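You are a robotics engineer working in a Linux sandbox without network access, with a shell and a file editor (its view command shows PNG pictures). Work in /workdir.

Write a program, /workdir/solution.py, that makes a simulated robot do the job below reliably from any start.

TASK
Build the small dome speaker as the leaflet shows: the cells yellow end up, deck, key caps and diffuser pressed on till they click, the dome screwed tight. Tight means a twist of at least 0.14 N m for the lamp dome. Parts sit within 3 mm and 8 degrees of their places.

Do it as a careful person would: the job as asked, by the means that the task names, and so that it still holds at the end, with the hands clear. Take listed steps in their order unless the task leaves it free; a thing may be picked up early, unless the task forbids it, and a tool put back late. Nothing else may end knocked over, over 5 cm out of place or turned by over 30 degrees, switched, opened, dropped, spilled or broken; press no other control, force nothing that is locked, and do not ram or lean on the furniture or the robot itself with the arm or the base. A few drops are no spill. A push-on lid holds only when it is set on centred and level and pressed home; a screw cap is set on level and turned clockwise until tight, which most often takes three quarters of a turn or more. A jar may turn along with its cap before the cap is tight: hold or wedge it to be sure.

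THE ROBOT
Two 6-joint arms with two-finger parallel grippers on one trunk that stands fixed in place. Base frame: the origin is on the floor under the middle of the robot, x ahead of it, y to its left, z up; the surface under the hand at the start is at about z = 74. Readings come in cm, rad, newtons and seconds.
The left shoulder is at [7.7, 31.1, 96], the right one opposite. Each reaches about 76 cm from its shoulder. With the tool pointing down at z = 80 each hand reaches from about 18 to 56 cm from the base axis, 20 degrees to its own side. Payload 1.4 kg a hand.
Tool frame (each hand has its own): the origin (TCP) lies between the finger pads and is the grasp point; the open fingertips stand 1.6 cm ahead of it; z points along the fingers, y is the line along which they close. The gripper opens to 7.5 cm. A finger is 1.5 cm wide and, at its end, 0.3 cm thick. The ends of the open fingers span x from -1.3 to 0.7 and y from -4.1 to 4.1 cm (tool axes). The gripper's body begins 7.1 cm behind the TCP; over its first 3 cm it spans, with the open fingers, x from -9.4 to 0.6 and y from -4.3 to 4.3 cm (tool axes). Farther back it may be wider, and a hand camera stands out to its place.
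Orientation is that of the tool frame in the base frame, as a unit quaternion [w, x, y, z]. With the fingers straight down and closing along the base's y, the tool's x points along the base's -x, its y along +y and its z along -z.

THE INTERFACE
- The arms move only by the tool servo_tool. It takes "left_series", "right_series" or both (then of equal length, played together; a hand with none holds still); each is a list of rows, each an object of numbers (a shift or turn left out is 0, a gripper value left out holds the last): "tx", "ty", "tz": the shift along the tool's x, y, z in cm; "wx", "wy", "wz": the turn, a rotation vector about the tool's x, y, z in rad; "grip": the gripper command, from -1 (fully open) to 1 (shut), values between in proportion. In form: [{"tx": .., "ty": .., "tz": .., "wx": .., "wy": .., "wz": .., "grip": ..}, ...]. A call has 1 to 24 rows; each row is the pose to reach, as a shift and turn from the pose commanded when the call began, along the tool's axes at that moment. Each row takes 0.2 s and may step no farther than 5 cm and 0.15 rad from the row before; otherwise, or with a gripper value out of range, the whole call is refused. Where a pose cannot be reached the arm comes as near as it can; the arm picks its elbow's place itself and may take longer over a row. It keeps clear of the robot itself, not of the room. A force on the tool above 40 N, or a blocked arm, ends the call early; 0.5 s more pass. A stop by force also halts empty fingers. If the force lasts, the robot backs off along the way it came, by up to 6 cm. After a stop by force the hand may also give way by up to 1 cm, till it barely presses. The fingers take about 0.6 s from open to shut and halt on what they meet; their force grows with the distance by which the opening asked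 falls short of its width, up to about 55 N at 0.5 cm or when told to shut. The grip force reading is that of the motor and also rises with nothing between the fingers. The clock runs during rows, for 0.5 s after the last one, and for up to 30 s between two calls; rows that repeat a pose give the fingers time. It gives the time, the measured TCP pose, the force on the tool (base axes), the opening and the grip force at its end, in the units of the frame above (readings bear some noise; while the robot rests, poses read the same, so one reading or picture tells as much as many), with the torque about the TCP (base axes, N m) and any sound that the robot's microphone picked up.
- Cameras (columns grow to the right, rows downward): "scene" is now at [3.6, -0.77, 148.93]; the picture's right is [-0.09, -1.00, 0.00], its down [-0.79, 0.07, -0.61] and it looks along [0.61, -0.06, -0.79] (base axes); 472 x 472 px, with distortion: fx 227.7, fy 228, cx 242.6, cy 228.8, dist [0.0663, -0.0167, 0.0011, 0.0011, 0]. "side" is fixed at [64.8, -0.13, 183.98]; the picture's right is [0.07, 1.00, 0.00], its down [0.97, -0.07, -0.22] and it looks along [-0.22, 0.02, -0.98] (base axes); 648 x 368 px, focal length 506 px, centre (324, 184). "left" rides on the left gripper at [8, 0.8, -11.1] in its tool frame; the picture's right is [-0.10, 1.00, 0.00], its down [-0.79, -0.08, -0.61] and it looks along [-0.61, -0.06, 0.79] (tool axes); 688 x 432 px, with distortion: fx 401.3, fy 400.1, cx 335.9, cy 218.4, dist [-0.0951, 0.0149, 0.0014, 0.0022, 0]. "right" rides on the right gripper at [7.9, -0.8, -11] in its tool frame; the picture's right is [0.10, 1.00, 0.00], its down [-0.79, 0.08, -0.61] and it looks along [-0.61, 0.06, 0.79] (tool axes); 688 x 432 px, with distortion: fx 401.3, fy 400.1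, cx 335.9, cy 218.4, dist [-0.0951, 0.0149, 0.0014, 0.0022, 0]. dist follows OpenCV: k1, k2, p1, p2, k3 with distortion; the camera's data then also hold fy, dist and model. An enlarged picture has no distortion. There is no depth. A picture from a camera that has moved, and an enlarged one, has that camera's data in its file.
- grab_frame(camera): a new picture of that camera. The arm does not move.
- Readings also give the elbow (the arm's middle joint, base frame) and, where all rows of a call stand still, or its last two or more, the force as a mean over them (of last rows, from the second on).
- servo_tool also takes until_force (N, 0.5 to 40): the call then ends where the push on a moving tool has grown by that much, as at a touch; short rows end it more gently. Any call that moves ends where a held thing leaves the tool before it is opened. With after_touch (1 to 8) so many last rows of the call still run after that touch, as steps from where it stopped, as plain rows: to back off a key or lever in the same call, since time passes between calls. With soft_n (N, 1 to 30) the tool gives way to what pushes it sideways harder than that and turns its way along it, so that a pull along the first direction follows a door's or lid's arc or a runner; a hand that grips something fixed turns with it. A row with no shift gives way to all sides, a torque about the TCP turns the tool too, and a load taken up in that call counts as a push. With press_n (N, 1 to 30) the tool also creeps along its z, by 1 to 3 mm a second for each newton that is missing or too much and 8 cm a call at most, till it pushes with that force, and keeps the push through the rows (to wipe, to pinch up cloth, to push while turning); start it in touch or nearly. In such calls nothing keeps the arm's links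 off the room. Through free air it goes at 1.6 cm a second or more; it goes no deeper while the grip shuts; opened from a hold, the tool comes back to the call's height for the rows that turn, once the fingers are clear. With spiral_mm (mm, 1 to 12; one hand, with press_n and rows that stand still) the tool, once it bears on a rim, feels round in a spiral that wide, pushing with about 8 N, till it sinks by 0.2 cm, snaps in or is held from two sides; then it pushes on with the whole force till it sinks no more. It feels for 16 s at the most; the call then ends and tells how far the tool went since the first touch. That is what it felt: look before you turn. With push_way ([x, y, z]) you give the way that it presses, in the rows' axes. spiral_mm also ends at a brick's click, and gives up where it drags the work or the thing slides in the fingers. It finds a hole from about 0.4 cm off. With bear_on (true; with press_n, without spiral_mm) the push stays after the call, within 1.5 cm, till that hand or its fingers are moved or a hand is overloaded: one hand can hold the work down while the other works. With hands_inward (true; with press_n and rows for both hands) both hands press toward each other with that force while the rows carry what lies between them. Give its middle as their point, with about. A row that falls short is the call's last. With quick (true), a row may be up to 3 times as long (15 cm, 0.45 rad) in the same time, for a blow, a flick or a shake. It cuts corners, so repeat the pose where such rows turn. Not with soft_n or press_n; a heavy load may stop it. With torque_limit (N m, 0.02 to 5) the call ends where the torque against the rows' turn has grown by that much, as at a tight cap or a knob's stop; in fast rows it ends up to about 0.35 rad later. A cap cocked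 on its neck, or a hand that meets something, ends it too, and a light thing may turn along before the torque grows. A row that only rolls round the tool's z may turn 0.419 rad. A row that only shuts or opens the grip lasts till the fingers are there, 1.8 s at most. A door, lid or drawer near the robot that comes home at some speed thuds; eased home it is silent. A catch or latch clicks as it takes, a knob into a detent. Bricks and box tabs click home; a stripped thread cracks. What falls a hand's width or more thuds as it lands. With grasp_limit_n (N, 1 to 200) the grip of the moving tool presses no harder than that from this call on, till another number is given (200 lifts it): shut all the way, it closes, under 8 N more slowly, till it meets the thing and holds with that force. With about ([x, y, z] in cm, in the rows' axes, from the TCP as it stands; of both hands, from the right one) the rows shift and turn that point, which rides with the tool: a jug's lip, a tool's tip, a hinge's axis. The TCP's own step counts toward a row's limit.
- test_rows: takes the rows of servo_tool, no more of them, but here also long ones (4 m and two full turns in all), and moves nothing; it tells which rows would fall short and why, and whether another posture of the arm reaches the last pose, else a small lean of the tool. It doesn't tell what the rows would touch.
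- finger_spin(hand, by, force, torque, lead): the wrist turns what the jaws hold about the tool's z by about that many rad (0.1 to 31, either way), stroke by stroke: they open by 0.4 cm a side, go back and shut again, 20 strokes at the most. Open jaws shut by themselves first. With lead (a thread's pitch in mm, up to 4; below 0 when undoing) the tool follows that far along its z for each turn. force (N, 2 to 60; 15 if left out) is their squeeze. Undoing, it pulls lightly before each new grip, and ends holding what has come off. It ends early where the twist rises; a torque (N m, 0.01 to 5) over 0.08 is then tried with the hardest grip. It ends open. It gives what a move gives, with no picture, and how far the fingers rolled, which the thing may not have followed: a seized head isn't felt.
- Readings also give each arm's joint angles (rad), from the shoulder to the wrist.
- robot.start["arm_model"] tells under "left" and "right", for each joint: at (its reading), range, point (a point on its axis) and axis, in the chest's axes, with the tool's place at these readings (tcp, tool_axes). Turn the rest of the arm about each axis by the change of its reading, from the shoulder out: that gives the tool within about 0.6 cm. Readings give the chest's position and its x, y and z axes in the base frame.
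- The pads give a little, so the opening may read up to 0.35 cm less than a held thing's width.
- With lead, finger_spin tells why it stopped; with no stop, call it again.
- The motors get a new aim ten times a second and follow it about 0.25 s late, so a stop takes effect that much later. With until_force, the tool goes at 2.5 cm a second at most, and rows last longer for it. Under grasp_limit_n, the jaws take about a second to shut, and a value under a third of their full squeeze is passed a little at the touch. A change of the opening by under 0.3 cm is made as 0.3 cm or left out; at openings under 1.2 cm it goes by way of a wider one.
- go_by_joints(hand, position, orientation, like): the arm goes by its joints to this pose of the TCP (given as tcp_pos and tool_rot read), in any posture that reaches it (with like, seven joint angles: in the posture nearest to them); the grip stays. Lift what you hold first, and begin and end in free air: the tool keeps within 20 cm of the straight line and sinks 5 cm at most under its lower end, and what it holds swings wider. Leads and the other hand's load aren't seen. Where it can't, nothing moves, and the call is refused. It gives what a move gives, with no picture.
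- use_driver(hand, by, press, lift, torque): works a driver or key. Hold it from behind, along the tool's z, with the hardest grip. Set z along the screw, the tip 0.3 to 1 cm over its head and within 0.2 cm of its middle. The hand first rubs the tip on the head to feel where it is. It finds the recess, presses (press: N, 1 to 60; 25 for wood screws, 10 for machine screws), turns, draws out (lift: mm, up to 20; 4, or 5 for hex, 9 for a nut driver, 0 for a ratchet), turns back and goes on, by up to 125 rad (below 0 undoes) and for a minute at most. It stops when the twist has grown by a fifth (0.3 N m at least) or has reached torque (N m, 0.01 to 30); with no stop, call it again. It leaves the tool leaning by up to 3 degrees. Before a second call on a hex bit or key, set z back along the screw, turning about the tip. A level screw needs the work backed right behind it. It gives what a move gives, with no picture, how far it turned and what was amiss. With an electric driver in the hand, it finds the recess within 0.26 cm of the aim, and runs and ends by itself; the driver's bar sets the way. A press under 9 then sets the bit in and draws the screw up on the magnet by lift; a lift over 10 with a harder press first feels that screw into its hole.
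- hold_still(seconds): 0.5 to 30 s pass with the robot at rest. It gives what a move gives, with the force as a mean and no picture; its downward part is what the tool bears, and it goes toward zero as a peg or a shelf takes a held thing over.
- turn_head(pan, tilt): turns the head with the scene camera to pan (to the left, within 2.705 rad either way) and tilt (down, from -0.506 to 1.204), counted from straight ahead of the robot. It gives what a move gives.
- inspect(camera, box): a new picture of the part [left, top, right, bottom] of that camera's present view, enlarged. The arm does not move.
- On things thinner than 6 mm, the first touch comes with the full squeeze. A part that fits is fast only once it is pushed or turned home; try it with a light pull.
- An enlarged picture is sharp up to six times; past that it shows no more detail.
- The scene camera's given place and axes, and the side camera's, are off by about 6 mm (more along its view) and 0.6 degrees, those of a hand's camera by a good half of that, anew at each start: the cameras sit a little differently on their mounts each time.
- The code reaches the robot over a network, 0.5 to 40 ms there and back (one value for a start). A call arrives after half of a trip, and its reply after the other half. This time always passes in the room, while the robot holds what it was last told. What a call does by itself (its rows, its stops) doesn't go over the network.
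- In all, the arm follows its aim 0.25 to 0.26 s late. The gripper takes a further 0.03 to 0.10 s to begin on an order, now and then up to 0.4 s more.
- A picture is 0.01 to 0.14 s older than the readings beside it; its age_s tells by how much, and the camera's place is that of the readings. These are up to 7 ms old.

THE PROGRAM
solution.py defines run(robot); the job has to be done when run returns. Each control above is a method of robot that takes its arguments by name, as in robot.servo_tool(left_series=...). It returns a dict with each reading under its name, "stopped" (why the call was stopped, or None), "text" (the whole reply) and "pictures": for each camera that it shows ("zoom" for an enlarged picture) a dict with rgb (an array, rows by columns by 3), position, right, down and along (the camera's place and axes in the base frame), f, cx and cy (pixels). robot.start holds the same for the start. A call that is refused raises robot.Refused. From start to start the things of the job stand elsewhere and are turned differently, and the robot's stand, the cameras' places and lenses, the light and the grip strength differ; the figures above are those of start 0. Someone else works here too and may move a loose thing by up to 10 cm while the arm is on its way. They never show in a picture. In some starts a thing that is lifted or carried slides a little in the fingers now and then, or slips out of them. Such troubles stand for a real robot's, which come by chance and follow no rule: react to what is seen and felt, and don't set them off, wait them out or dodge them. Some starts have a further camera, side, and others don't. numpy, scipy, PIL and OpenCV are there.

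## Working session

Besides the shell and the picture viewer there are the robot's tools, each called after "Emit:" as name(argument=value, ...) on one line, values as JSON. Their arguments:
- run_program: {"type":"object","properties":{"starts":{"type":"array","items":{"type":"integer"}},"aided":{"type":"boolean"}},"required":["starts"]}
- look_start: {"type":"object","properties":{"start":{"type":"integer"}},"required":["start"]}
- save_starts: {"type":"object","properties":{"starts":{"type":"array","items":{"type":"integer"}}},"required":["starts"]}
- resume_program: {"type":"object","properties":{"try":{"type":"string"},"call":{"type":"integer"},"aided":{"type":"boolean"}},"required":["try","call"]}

Start 0 reads:
clock: 0.0
left_tcp_pos: [26.58, 45.86, 96.26]
left_tool_rot: [-0.001, -0.001, 1.0, 0.006]
left_ft_force: [-0.5, -0.3, 0.9]
left_torque: [0.01, -0.02, 0.01]
left_finger_gap: 7.5
left_gripper_force: 0.0
left_joint angles: [-0.56, 0.089, 0.0, 1.801, 1.246, 1.583, -0.559]
left_elbow: [9.7, 32.29, 122.31]
right_tcp_pos: [31.0, -12.41, 96.47]
right_tool_rot: [0.002, -0.001, 1.0, 0.004]
right_ft_force: [-0.4, -0.3, -0.1]
right_torque: [0.03, 0.04, 0.03]
right_finger_gap: 7.5
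right_gripper_force: 0.1
right_joint angles: [0.539, 0.265, 0.0, 1.583, 1.286, 1.567, 0.536]
right_elbow: [13.6, -25.41, 121.52]
chest position: [0.01, 0.0, 95.99]
chest axes: [[1.0, -0.0004, 0.0], [0.0004, 1.0, 0.0], [0.0, 0.0, 1.0]]
head pan, tilt: [-0.094, 0.913]
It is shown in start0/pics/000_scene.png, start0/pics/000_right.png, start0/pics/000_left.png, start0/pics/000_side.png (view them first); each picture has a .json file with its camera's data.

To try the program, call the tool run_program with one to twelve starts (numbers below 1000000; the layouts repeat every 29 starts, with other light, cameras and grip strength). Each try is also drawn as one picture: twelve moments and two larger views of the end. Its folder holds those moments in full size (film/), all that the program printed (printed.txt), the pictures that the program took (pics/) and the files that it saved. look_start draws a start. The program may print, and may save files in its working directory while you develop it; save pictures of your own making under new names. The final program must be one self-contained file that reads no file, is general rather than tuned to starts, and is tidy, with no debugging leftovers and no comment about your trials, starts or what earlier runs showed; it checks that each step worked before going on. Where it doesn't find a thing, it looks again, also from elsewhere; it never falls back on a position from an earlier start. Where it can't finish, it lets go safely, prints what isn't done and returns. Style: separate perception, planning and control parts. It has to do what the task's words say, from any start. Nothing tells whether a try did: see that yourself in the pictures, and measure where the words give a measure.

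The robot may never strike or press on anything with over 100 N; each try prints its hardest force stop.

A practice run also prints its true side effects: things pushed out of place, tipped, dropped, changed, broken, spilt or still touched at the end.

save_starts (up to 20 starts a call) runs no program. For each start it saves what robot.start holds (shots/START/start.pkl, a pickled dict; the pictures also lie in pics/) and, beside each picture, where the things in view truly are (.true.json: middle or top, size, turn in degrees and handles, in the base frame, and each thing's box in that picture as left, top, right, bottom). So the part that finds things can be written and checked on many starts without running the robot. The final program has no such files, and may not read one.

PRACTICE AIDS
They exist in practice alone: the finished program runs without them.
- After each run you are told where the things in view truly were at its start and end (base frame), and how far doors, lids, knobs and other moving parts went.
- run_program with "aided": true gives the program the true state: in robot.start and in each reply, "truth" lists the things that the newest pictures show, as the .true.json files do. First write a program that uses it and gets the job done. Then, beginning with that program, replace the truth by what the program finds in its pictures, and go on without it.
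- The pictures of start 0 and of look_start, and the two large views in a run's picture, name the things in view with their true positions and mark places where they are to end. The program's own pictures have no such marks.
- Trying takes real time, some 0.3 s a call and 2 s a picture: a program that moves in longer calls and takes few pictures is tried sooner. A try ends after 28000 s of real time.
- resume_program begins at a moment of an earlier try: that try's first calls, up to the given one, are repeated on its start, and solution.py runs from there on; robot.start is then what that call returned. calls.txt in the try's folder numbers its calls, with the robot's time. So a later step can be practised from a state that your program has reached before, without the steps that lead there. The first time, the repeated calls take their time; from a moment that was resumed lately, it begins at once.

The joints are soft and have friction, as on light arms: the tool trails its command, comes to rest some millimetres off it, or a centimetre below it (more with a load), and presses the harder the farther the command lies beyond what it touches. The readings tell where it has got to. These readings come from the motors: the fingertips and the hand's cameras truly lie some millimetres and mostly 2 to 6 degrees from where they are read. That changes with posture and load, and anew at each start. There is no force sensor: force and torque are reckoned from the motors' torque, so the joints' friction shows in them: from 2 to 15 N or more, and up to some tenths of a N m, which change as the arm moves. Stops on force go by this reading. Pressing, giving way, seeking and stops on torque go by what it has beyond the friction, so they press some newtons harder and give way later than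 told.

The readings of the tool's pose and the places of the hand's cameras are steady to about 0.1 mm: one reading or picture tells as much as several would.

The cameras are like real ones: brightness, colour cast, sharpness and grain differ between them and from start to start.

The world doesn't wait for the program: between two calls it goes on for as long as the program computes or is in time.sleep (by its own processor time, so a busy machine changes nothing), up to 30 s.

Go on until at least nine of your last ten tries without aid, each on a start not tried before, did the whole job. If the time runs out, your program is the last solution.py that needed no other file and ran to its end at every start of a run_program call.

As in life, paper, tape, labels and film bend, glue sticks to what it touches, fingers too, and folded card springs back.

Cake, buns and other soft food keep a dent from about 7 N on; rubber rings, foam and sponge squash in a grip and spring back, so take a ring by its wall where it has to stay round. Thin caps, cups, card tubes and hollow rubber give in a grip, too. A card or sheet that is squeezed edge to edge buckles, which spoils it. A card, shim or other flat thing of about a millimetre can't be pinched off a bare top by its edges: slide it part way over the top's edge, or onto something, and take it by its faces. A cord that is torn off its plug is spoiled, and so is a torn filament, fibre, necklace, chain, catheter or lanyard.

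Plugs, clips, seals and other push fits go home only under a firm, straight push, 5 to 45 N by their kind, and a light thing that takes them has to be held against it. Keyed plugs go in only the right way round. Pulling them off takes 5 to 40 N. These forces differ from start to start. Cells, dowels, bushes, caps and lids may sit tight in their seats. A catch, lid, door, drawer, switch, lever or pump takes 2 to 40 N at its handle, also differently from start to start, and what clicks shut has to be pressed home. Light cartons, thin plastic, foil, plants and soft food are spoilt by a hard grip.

```bash
cd /workdir; ls -laR . | head -60; cat start0/pics/*.json; nproc; free -g; python3 -V; pip list 2>/dev/null
```

```text
.:
total 16
drwxr-xr-x  4 agent agent 4096 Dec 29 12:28 .
drwxr-xr-x 22 root  root  4096 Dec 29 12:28 ..
drwxr-xr-x  2 agent agent 4096 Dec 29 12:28 pics
drwxr-xr-x  3 agent agent 4096 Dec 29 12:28 start0

./pics:
total 8
drwxr-xr-x 2 agent agent 4096 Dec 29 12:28 .
drwxr-xr-x 4 agent agent 4096 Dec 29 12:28 ..

./start0:
total 12
drwxr-xr-x 3 agent agent 4096 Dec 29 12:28 .
drwxr-xr-x 4 agent agent 4096 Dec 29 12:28 ..
drwxr-xr-x 2 agent agent 4096 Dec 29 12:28 pics

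./start0/pics:
total 1280
drwxr-xr-x 2 agent agent   4096 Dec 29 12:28 .
drwxr-xr-x 3 agent agent   4096 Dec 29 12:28 ..
-rw-r--r-- 1 agent agent    274 Jan  1  1970 000_left.json
-rw-r--r-- 1 agent agent 322865 Jan  1  1970 000_left.png
-rw-r--r-- 1 agent agent    275 Jan  1  1970 000_right.json
-rw-r--r-- 1 agent agent 371706 Jan  1  1970 000_right.png
-rw-r--r-- 1 agent agent    273 Jan  1  1970 000_scene.json
-rw-r--r-- 1 agent agent 280732 Jan  1  1970 000_scene.png
-rw-r--r-- 1 agent agent    193 Jan  1  1970 000_side.json
-rw-r--r-- 1 agent agent 303352 Jan  1  1970 000_side.png
{"position": [18.62, 46.5, 107.43], "right": [0.0945, 0.9954, 0.0102], "down": [0.7884, -0.0811, 0.6099], "along": [0.6079, -0.0496, -0.7925], "f": 401.3, "cx": 335.9, "cy": 218.4, "fy": 400.1, "dist": [-0.0951, 0.0149, 0.0014, 0.0022, 0], "model": "radial", "age_s": 0.042}{"position": [23.07, -13.25, 107.43], "right": [-0.1007, 0.9949, 0.0043], "down": [0.7847, 0.0768, 0.6152], "along": [0.6117, 0.0653, -0.7884], "f": 401.3, "cx": 335.9, "cy": 218.4, "fy": 400.1, "dist": [-0.0951, 0.0149, 0.0014, 0.0022, 0], "model": "radial", "age_s": 0.016}{"position": [3.6, -0.77, 148.93], "right": [-0.0943, -0.9955, 0.0], "down": [-0.7873, 0.0746, -0.6121], "along": [0.6093, -0.0577, -0.7908], "f": 227.7, "cx": 242.6, "cy": 228.8, "fy": 228.0, "dist": [0.0663, -0.0167, 0.0011, 0.0011, 0], "model": "radial", "age_s": 0.024}{"position": [64.8, -0.13, 183.98], "right": [0.0694, 0.9976, 0.0], "down": [0.9727, -0.0677, -0.2219], "along": [-0.2214, 0.0154, -0.9751], "f": 505.5, "cx": 324.0, "cy": 184.0, "age_s": 0.05}2
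               total        used        free      shared  buff/cache   available
Mem:               3           0           3           0           0           3
Swap:              0           0           0
Python 3.13.15
```

View /workdir/start0/pics/000_scene.png

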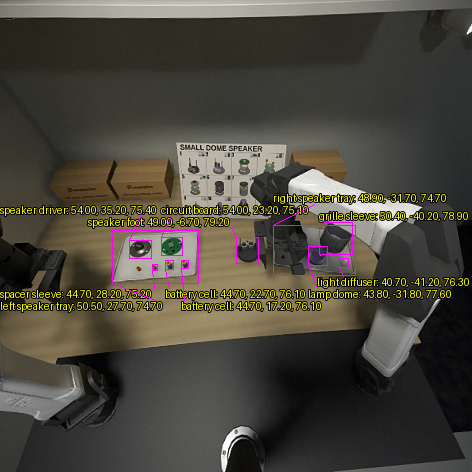

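View /workdir/start0/pics/000_right.png

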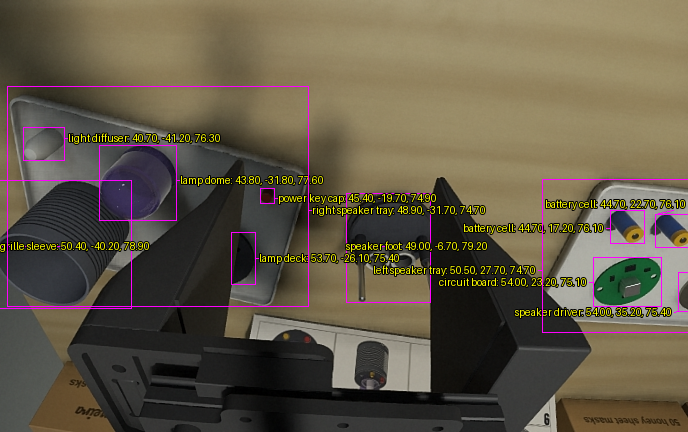

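View /workdir/start0/pics/000_left.png

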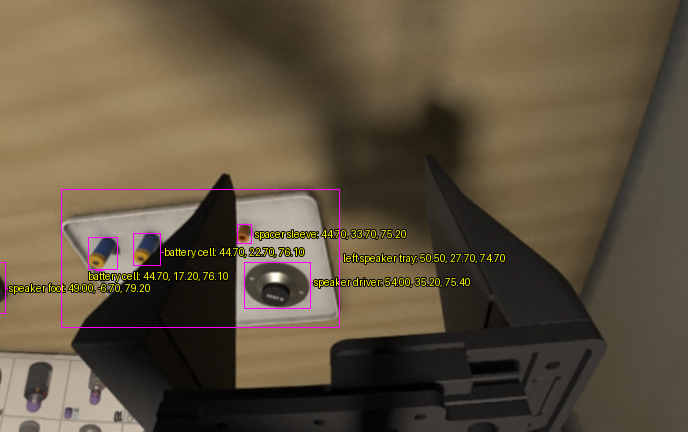

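View /workdir/start0/pics/000_side.png

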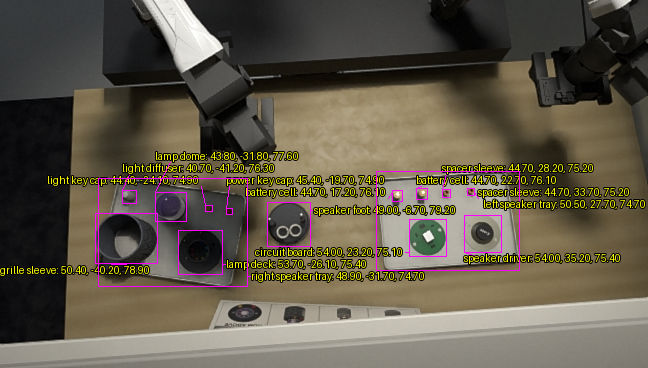

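Emit:
save_starts(starts=[0,1,2,3,4,5,6,7,8,9,10,11,12,13,14,15,16,17,18,19])

```text
shots/0: start.pkl, pics/000_scene.true.json, pics/000_right.true.json, pics/000_left.true.json, pics/000_side.true.json
shots/1: start.pkl, pics/000_scene.true.json, pics/000_right.true.json, pics/000_left.true.json, pics/000_side.true.json
shots/2: start.pkl, pics/000_scene.true.json, pics/000_right.true.json, pics/000_left.true.json, pics/000_side.true.json
shots/3: start.pkl, pics/000_scene.true.json, pics/000_right.true.json, pics/000_left.true.json, pics/000_side.true.json
shots/4: start.pkl, pics/000_scene.true.json, pics/000_right.true.json, pics/000_left.true.json, pics/000_side.true.json
shots/5: start.pkl, pics/000_scene.true.json, pics/000_right.true.json, pics/000_left.true.json, pics/000_side.true.json
shots/6: start.pkl, pics/000_scene.true.json, pics/000_right.true.json, pics/000_left.true.json, pics/000_side.true.json
shots/7: start.pkl, pics/000_scene.true.json, pics/000_right.true.json, pics/000_left.true.json, pics/000_side.true.json
shots/8: start.pkl, pics/000_scene.true.json, pics/000_right.true.json, pics/000_left.true.json, pics/000_side.true.json
shots/9: start.pkl, pics/000_scene.true.json, pics/000_right.true.json, pics/000_left.true.json, pics/000_side.true.json
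shots/10: start.pkl, pics/000_scene.true.json, pics/000_right.true.json, pics/000_left.true.json, pics/000_side.true.json
shots/11: start.pkl, pics/000_scene.true.json, pics/000_right.true.json, pics/000_left.true.json, pics/000_side.true.json
shots/12: start.pkl, pics/000_scene.true.json, pics/000_right.true.json, pics/000_left.true.json, pics/000_side.true.json
shots/13: start.pkl, pics/000_scene.true.json, pics/000_right.true.json, pics/000_left.true.json, pics/000_side.true.json
shots/14: start.pkl, pics/000_scene.true.json, pics/000_right.true.json, pics/000_left.true.json, pics/000_side.true.json
shots/15: start.pkl, pics/000_scene.true.json, pics/000_right.true.json, pics/000_left.true.json, pics/000_side.true.json
shots/16: start.pkl, pics/000_scene.true.json, pics/000_right.true.json, pics/000_left.true.json, pics/000_side.true.json
shots/17: start.pkl, pics/000_scene.true.json, pics/000_right.true.json, pics/000_left.true.json, pics/000_side.true.json
shots/18: start.pkl, pics/000_scene.true.json, pics/000_right.true.json, pics/000_left.true.json, pics/000_side.true.json
shots/19: start.pkl, pics/000_scene.true.json, pics/000_right.true.json, pics/000_left.true.json, pics/000_side.true.json
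```

```bash
cd /workdir; cat > solution.py <<'E'
import numpy as np
def run(robot):
    s=robot.start
    for k,v in s.items():
        if k!='pictures': print(k, v)
    r=robot.inspect(camera='scene', box=[170,135,295,215])
    print(r['text'])
    r=robot.inspect(camera='scene', box=[170,135,240,205])
    r=robot.inspect(camera='scene', box=[225,135,295,205])
    r=robot.inspect(camera='scene', box=[105,220,205,295])
    r=robot.inspect(camera='scene', box=[215,215,285,285])
    r=robot.inspect(camera='side', box=[90,170,250,290])
    r=robot.inspect(camera='side', box=[250,185,330,265])
    r=robot.inspect(camera='side', box=[370,165,530,275])
    print([m for m in dir(robot) if not m.startswith('_')])
E
```

```text
(no output)
```

Emit:
run_program(starts=[0], aided=true)

```text
start 0: the program ran to its end; ended at 0 s after 8 calls; force stops 0; side effects: none; picture: runs/002_start0/film.png
truly, at the start (base frame, cm): speaker foot middle [49.0, -6.7, 79.2], turned 94.0 degrees; battery cell middle [44.7, 22.7, 76.1], turned -90.0 degrees; battery cell middle [44.7, 17.2, 76.1], turned -90.0 degrees; circuit board middle [54.0, 23.2, 75.1], turned -65.0 degrees; spacer sleeve middle [44.7, 33.7, 75.2], turned -90.0 degrees; spacer sleeve middle [44.7, 28.2, 75.2], turned -90.0 degrees; speaker driver middle [54.0, 35.2, 75.4], turned -120.0 degrees; grille sleeve middle [50.4, -40.2, 78.9], turned -102.0 degrees; lamp deck middle [53.7, -26.1, 75.4], turned -67.0 degrees; power key cap middle [45.4, -19.7, 74.9], turned -102.0 degrees; light key cap middle [44.4, -24.1, 74.9], turned -102.0 degrees; light diffuser middle [40.7, -41.2, 76.3], turned -102.0 degrees; lamp dome middle [43.8, -31.8, 77.6], turned -102.0 degrees; right speaker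 tray middle [48.9, -31.7, 74.7], turned -102.0 degrees; left speaker tray middle [50.5, 27.7, 74.7], turned -90.0 degrees
truly, at the end (base frame, cm): speaker foot middle [49.0, -6.7, 79.2], turned 94.0 degrees; battery cell middle [44.7, 22.7, 76.1], turned -90.0 degrees; battery cell middle [44.7, 17.2, 76.1], turned -90.0 degrees; circuit board middle [54.0, 23.2, 75.1], turned -65.0 degrees; spacer sleeve middle [44.7, 33.7, 75.2], turned -90.0 degrees; spacer sleeve middle [44.7, 28.2, 75.2], turned -90.0 degrees; speaker driver middle [54.0, 35.2, 75.4], turned -120.0 degrees; grille sleeve middle [50.4, -40.2, 78.9], turned -102.0 degrees; lamp deck middle [53.7, -26.1, 75.4], turned -67.0 degrees; power key cap middle [45.4, -19.7, 74.9], turned -102.0 degrees; light key cap middle [44.4, -24.1, 74.9], turned -102.0 degrees; light diffuser middle [40.7, -41.2, 76.3], turned -102.0 degrees; lamp dome middle [43.8, -31.8, 77.6], turned -102.0 degrees; right speaker tray middle [48.9, -31.7, 74.7], turned -102.0 degrees; left speaker tray middle [50.5, 27.7, 74.7], turned -90.0 degrees
k', 'centre': [53.7, -26.1, 75.4], 'size': [9.4, 9.4, 2.1], 'yaw': -67.0, 'tilt': 0, 'foot_top_z': [74.4, 76.5]}, {'name': 'power key cap', 'centre': [45.4, -19.7, 74.9], 'size': [1.2, 1.2, 1.1], 'yaw': -102.0, 'tilt': 0, 'foot_top_z': [74.4, 75.5]}, {'name': 'light key cap', 'centre': [44.4, -24.1, 74.9], 'size': [1.2, 1.2, 1.1], 'yaw': -102.0, 'tilt': 0, 'foot_top_z': [74.4, 75.5]}, {'name': 'light diffuser', 'centre': [40.7, -41.2, 76.3], 'size': [2.2, 2.2, 3.8], 'yaw': -102.0, 'tilt': 0, 'foot_top_z': [74.4, 78.2]}, {'name': 'lamp dome', 'centre': [43.8, -31.8, 77.6], 'size': [5.6, 5.6, 6.4], 'yaw': -102.0, 'tilt': 0, 'foot_top_z': [74.4, 80.8]}, {'name': 'right speaker tray',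 'centre': [48.9, -31.7, 74.7], 'size': [29.0, 20.0, 1.4], 'yaw': -102.0, 'tilt': 0, 'foot_top_z': [74.0, 75.4]}, {'name': 'left speaker tray', 'centre': [50.5, 27.7, 74.7], 'size': [29.0, 20.0, 1.4], 'yaw': -90.0, 'tilt': 0, 'foot_top_z': [74.0, 75.4]}]
arm_model {'left': {'at': [-0.56043, 0.08936, 0.0, 1.80135, 1.24634, 1.58249, -0.55816], 'range': [[-2.58309, 3.01942], [-1.53589, 2.05949], [0.0, 0.0], [0.03491, 3.05433], [-1.53589, 1.53589], [0.03491, 3.10669], [-2.05949, 2.05949]], 'point': [[6.0, 30.0, -4.09], [7.7, 31.06, 0.0], [7.7, 31.06, 0.0], [9.69, 32.31, 26.29], [30.99, 45.68, 24.28], [34.36, 47.8, 16.9], [31.01, 45.74, 13.35]], 'axis': [[0.0, 0.0, -1.0], [-0.5316, 0.847, 0.0], [0.0, 0.0, 0.0], [-0.5316, 0.847, 0.0], [-0.5316, 0.847, 0.0], [0.847, 0.5315, 0.0045], [0.0024, -0.0122, 0.9999]], 'slides': [False, False, False, False, False, False, False], 'tcp': [26.58, 45.89, 0.27], 'tool_axes': [[-1.0, -0.0023, 0.0023], [-0.0022, 0.9999, 0.0122], [-0.0024, 0.0122, -0.9999]]}, 'right': {'at': [0.53843, 0.26546, 0.0, 1.58354, 1.28701, 1.56713, 0.53599], 'range': [[-2.58309, 3.01942], [-1.53589, 2.05949], [0.0, 0.0], [0.03491, 3.05433], [-1.53589, 1.53589], [0.03491, 3.10669], [-2.05949, 2.05949]], 'point': [[6.0, -30.0, -4.09], [7.72, -28.97, 0.0], [7.72, -28.97, 0.0], [13.66, -25.42, 25.48], [35.3, -12.49, 24.52], [38.73, -10.45, 17.14], [35.35, -12.45, 13.59]], 'axis': [[0.0, 0.0, 1.0], [-0.5128, 0.8585, 0.0], [0.0, 0.0, 0.0], [-0.5128, 0.8585, 0.0], [-0.5128, 0.8585, 0.0], [-0.8585, -0.5128, -0.0058], [0.0031, 0.0061, -1.0]], 'slides': [False, False, False, False, False, False, False], 'tcp': [30.99, -12.38, 0.48], 'tool_axes': [[-1.0, -0.0025, -0.0031], [-0.0025, 1.0, 0.0061], [0.0031, 0.0061, -1.0]]}}
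3.79 times; it has an f, cx and cy of its own
['Refused', 'start']
```

```bash
cd /workdir; ls -R runs | head -50; cat runs/002_start0/printed.txt | cut -c1-3000; cat runs/002_start0/calls.txt; cat shots/0/pics/000_side.true.json
```

```text
runs:
002_start0

runs/002_start0:
calls.txt
film
film.png
pics
printed.txt
solution.py

runs/002_start0/film:
00_0s.png
01_0s.png
02_0s.png
03_0s.png
04_0s.png
05_0s.png
06_0s.png
07_0s.png
08_0s.png
09_0s.png
10_0s.png
11_0s.png

runs/002_start0/pics:
000_left.json
000_left.png
000_right.json
000_right.png
000_scene.json
000_scene.png
000_side.json
000_side.png
001_zoom.json
001_zoom.png
002_zoom.json
002_zoom.png
003_zoom.json
003_zoom.png
004_zoom.json
004_zoom.png
005_zoom.json
005_zoom.png
006_zoom.json
006_zoom.png
007_zoom.json
007_zoom.png
008_zoom.json
008_zoom.png
stopped None
text clock: 0.0
left_tcp_pos: [26.58, 45.86, 96.26]
left_tool_rot: [-0.001, -0.001, 1.0, 0.006]
left_ft_force: [-0.5, -0.3, 0.9]
left_torque: [0.01, -0.02, 0.01]
left_finger_gap: 7.5
left_gripper_force: 0.0
left_joint angles: [-0.56, 0.089, 0.0, 1.801, 1.246, 1.583, -0.559]
left_elbow: [9.7, 32.29, 122.31]
right_tcp_pos: [31.0, -12.41, 96.47]
right_tool_rot: [0.002, -0.001, 1.0, 0.004]
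right_ft_force: [-0.4, -0.3, -0.1]
right_torque: [0.03, 0.04, 0.03]
right_finger_gap: 7.5
right_gripper_force: 0.1
right_joint angles: [0.539, 0.265, 0.0, 1.583, 1.286, 1.567, 0.536]
right_elbow: [13.6, -25.41, 121.52]
chest position: [0.01, 0.0, 95.99]
chest axes: [[1.0, -0.0004, 0.0], [0.0004, 1.0, 0.0], [0.0, 0.0, 1.0]]
head pan, tilt: [-0.094, 0.913]
clock 0.0
left_tcp_pos [26.58, 45.86, 96.26]
left_tool_rot [-0.001, -0.001, 1.0, 0.006]
left_ft_force [-0.5, -0.3, 0.9]
left_torque [0.01, -0.02, 0.01]
left_finger_gap 7.5
left_gripper_force 0.0
left_joint angles [-0.56, 0.089, 0.0, 1.801, 1.246, 1.583, -0.559]
left_elbow [9.7, 32.29, 122.31]
right_tcp_pos [31.0, -12.41, 96.47]
right_tool_rot [0.002, -0.001, 1.0, 0.004]
right_ft_force [-0.4, -0.3, -0.1]
right_torque [0.03, 0.04, 0.03]
right_finger_gap 7.5
right_gripper_force 0.1
right_joint angles [0.539, 0.265, 0.0, 1.583, 1.286, 1.567, 0.536]
right_elbow [13.6, -25.41, 121.52]
chest position [0.01, 0.0, 95.99]
chest axes [[1.0, -0.0004, 0.0], [0.0004, 1.0, 0.0], [0.0, 0.0, 1.0]]
head pan, tilt [-0.094, 0.913]
truth [{'name': 'speaker foot', 'centre': [49.0, -6.7, 79.2], 'size': [9.4, 9.4, 10.5], 'yaw': 94.0, 'tilt': 0, 'foot_top_z': [74.0, 84.5]}, {'name': 'battery cell', 'centre': [44.7, 22.7, 76.1], 'size': [1.8, 1.8, 3.5], 'yaw': -90.0, 'tilt': 0, 'foot_top_z': [74.4, 77.9]}, {'name': 'battery cell', 'centre': [44.7, 17.2, 76.1], 'size': [1.8, 1.8, 3.5], 'yaw': -90.0, 'tilt': 0, 'foot_top_z': [74.4, 77.9]}, {'name': 'circuit board', 'centre': [54.0, 23.2, 75.1], 'size': [8.0, 8.0, 1.5], 'yaw': -65.0, 'tilt': 0, 'foot_top_z': [74.4, 75.9]}, {'name': 'spacer sleeve', 'centre': [44.7, 33.7, 75.2], 'size': [1.3, 1.3, 1.6], 'yaw': -90.0, 'tilt': 0, 'foot_top_z': [74.4, 76.0]}, {'name': 'spacer sleeve', 'centre': [44.7, 28.2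, 75.2], 'size': [1.3, 1.3, 1.6], 'yaw': -90.0, 'tilt': 0, 'foot_top_z': [74.4, 76.0]}, {'name': 'speaker driver', 'centre': [54.0, 35.2, 75.4], 'size': [8.0, 8.0, 2.0], 'yaw': -120.0, 'tilt': 0, 'foot_top_z': [74.4, 76.4]}, {'name': 'grille sleeve', 'centre': [50.4, -40.2, 78.9], 'size': [9.4, 9.4, 9.0], 'yaw': -102.0, 'tilt': 0, 'foot_top_z': [74.4, 83.4]}, {'name': 'lamp deck', 'centre': [53.7, -26.1, 75.4], 'size': [9.4, 9.4, 2.1], 'yaw': -67.0, 'tilt': 0, 'foot_top_z': [74.4, 76.5]}, {'name': 'power key cap', 'centre': [45.4, -19.7, 74.9], 'size': [1.2, 1.2, 1.1], 'yaw': -102.0, 'tilt': 0, 'foot_top_z': [74.4, 75.5]}, {'name': 'light key cap', 'centre': [44.4, -24.1, 74.9], 'size': [1.2, 1.2, 1.1], 'yaw': -102.0, 'tilt': 0, 'foot_top_z': [74.4, 75.5]}, {'name': 'light diffuser', 'centre': [40.7, -41.2, 76.3], 'size': [2.2, 2.2, 3.8], 'yaw': -102.0, 'tilt': 0, 'foot_top_z': [74.4, 78.2]}, {'name': 'lamp dome', 'centre': [43.8, -31.8, 77.6], 'size': [5.6, 5.6, 6.4], 'yaw': -102.0, 'tilt': 0, 'foot_top_z': [74.4, 80.8]}, {'name': 'right speaker tray', 'centre': [48.9, -31.7, 74.7], 'size': [29.0, 20.0, 1.4], 'yaw': -102.0, 'tilt': 0, 'foot_top_z': [74.0, 75.4]}, {'name': 'left speaker tray', 'centre': [50.5, 27.7, 74.7], 'size': [29.0, 20.0, 1.4], 'yaw': -90.0, 'tilt': 0, 'foot_top_z': [74.0, 75.4]}]
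arm_model {'left': {'at': [-0.56043, 0.08936, 0.0, 1.80135, 1.24634, 1.58249, -0.55816], 'range': [[-2.58309, 3.01942], [-1.53589, 2.05949], [0.0, 0.0], [0.03491, 3.05433], [-1.53589, 1.53589], [0.03491, 3.10669], [-2.05949, 2.05949]], 'point': [[6.0, 30.0, -4.09], [7.7, 31.06, 0.0], [7.7, 31.06, 0.0], [9.69, 32.31, 26.29], [30.99, 45.68, 24.28], [34.36, 47.8, 16.9], [31.01, 45.74, 13.35]], 'axis': [[0.0, 0.0, -1.0], [-0.5316, 0.847, 0.0], [0.0, 0.0, 0.0], [-0.5316, 0.847, 0.0], [-0.5316, 0.847, 0.0], [0.847, 0.5315, 0.0045], [0.0024, -0.0122, 0.9999]], 'slides': [False, False, False, False, False, False, False], 'tcp': [26.58, 45.89, 0.27], 'tool_axes': [[-1.0, -0.0023, 0.0023], [-0.0022, 0.9999, 0.0122], [-0.0024, 0.0122, -0.9999]]}, 'right': {'at': [0.53843, 0.26546, 0.0, 1.58354, 1.28701, 1.56713, 0.53599], 'range': [[-2.58309, 3.01942], [-1.53589, 2.05949], [0.0, 0.0], [0.03491, 3.05433], [-1.53589, 1.53589], [0.03491, 3.10669], [-2.05949, 2.05949]], 'point': [[6.0, -30.0, -4.09], [7.72, -28.97, 0.0], [7.72, -28.97, 0.0], [13.66, -25.42, 25.48], [35.3, -12.49, 24.52], [38.73, -10.45, 17.14], [35.35, -12.45, 13.59]], 'axis': [[0.0, 0.0, 1.0], [-0.5128, 0.8585, 0.0], [0.0, 0.0, 0.0], [-0.5128, 0.8585, 0.0], [-0.5128, 0.8585, 0.0], [-0.8585, -0.5128, -0.0058], [0.0031, 0.0061, -1.0]], 'slides': [False, False, False, False, False, False, False], 'tcp': [30.99, -12.38, 0.48], 'tool_axes': [[-1.0, -0.0025, -0.0031], [-0.0025, 1.0, 0.0061], [0.0031, 0.0061, -1.0]]}}
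3.79 times; it has an f, cx and cy of its own
['Refused', 'start']
1 0.0 s inspect
2 0.1 s inspect
3 0.1 s inspect
4 0.1 s inspect
5 0.1 s inspect
6 0.1 s inspect
7 0.1 s inspect
8 0.1 s inspect
{"time_s": 0.0, "things": [{"name": "speaker foot", "centre": [49.0, -6.7, 79.2], "size": [9.4, 9.4, 10.5], "yaw": 94.0, "tilt": 0, "foot_top_z": [74.0, 84.5], "box": [267, 202, 310, 246]}, {"name": "battery cell", "centre": [44.7, 22.7, 76.1], "size": [1.8, 1.8, 3.5], "yaw": -90.0, "tilt": 0, "foot_top_z": [74.4, 77.9], "box": [416, 188, 427, 199]}, {"name": "battery cell", "centre": [44.7, 17.2, 76.1], "size": [1.8, 1.8, 3.5], "yaw": -90.0, "tilt": 0, "foot_top_z": [74.4, 77.9], "box": [392, 190, 402, 201]}, {"name": "circuit board", "centre": [54.0, 23.2, 75.1], "size": [8.0, 8.0, 1.5], "yaw": -65.0, "tilt": 0, "foot_top_z": [74.4, 75.9], "box": [409, 219, 446, 256]}, {"name": "spacer sleeve", "centre": [44.7, 33.7, 75.2], "size": [1.3, 1.3, 1.6], "yaw": -90.0, "tilt": 0, "foot_top_z": [74.4, 76.0], "box": [467, 188, 474, 195]}, {"name": "spacer sleeve", "centre": [44.7, 28.2, 75.2], "size": [1.3, 1.3, 1.6], "yaw": -90.0, "tilt": 0, "foot_top_z": [74.4, 76.0], "box": [442, 189, 450, 197]}, {"name": "speaker driver", "centre": [54.0, 35.2, 75.4], "size": [8.0, 8.0, 2.0], "yaw": -120.0, "tilt": 0, "foot_top_z": [74.4, 76.4], "box": [464, 215, 501, 252]}, {"name": "grille sleeve", "centre": [50.4, -40.2, 78.9], "size": [9.4, 9.4, 9.0], "yaw": -102.0, "tilt": 0, "foot_top_z": [74.4, 83.4], "box": [95, 213, 157, 263]}, {"name": "lamp deck", "centre": [53.7, -26.1, 75.4], "size": [9.4, 9.4, 2.1], "yaw": -67.0, "tilt": 0, "foot_top_z": [74.4, 76.5], "box": [178, 230, 222, 274]}, {"name": "power key cap", "centre": [45.4, -19.7, 74.9], "size": [1.2, 1.2, 1.1], "yaw": -102.0, "tilt": 0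, "foot_top_z": [74.4, 75.5], "box": [226, 208, 232, 214]}, {"name": "light key cap", "centre": [44.4, -24.1, 74.9], "size": [1.2, 1.2, 1.1], "yaw": -102.0, "tilt": 0, "foot_top_z": [74.4, 75.5], "box": [205, 205, 212, 211]}, {"name": "light diffuser", "centre": [40.7, -41.2, 76.3], "size": [2.2, 2.2, 3.8], "yaw": -102.0, "tilt": 0, "foot_top_z": [74.4, 78.2], "box": [122, 190, 136, 203]}, {"name": "lamp dome", "centre": [43.8, -31.8, 77.6], "size": [5.6, 5.6, 6.4], "yaw": -102.0, "tilt": 0, "foot_top_z": [74.4, 80.8], "box": [155, 192, 186, 221]}, {"name": "right speaker tray", "centre": [48.9, -31.7, 74.7], "size": [29.0, 20.0, 1.4], "yaw": -102.0, "tilt": 0, "foot_top_z": [74.0, 75.4], "box": [98, 178, 247, 286]}, {"name": "left speaker tray", "centre": [50.5, 27.7, 74.7], "size": [29.0, 20.0, 1.4], "yaw": -90.0, "tilt": 0, "foot_top_z": [74.0, 75.4], "box": [376, 171, 519, 270]}]}
```

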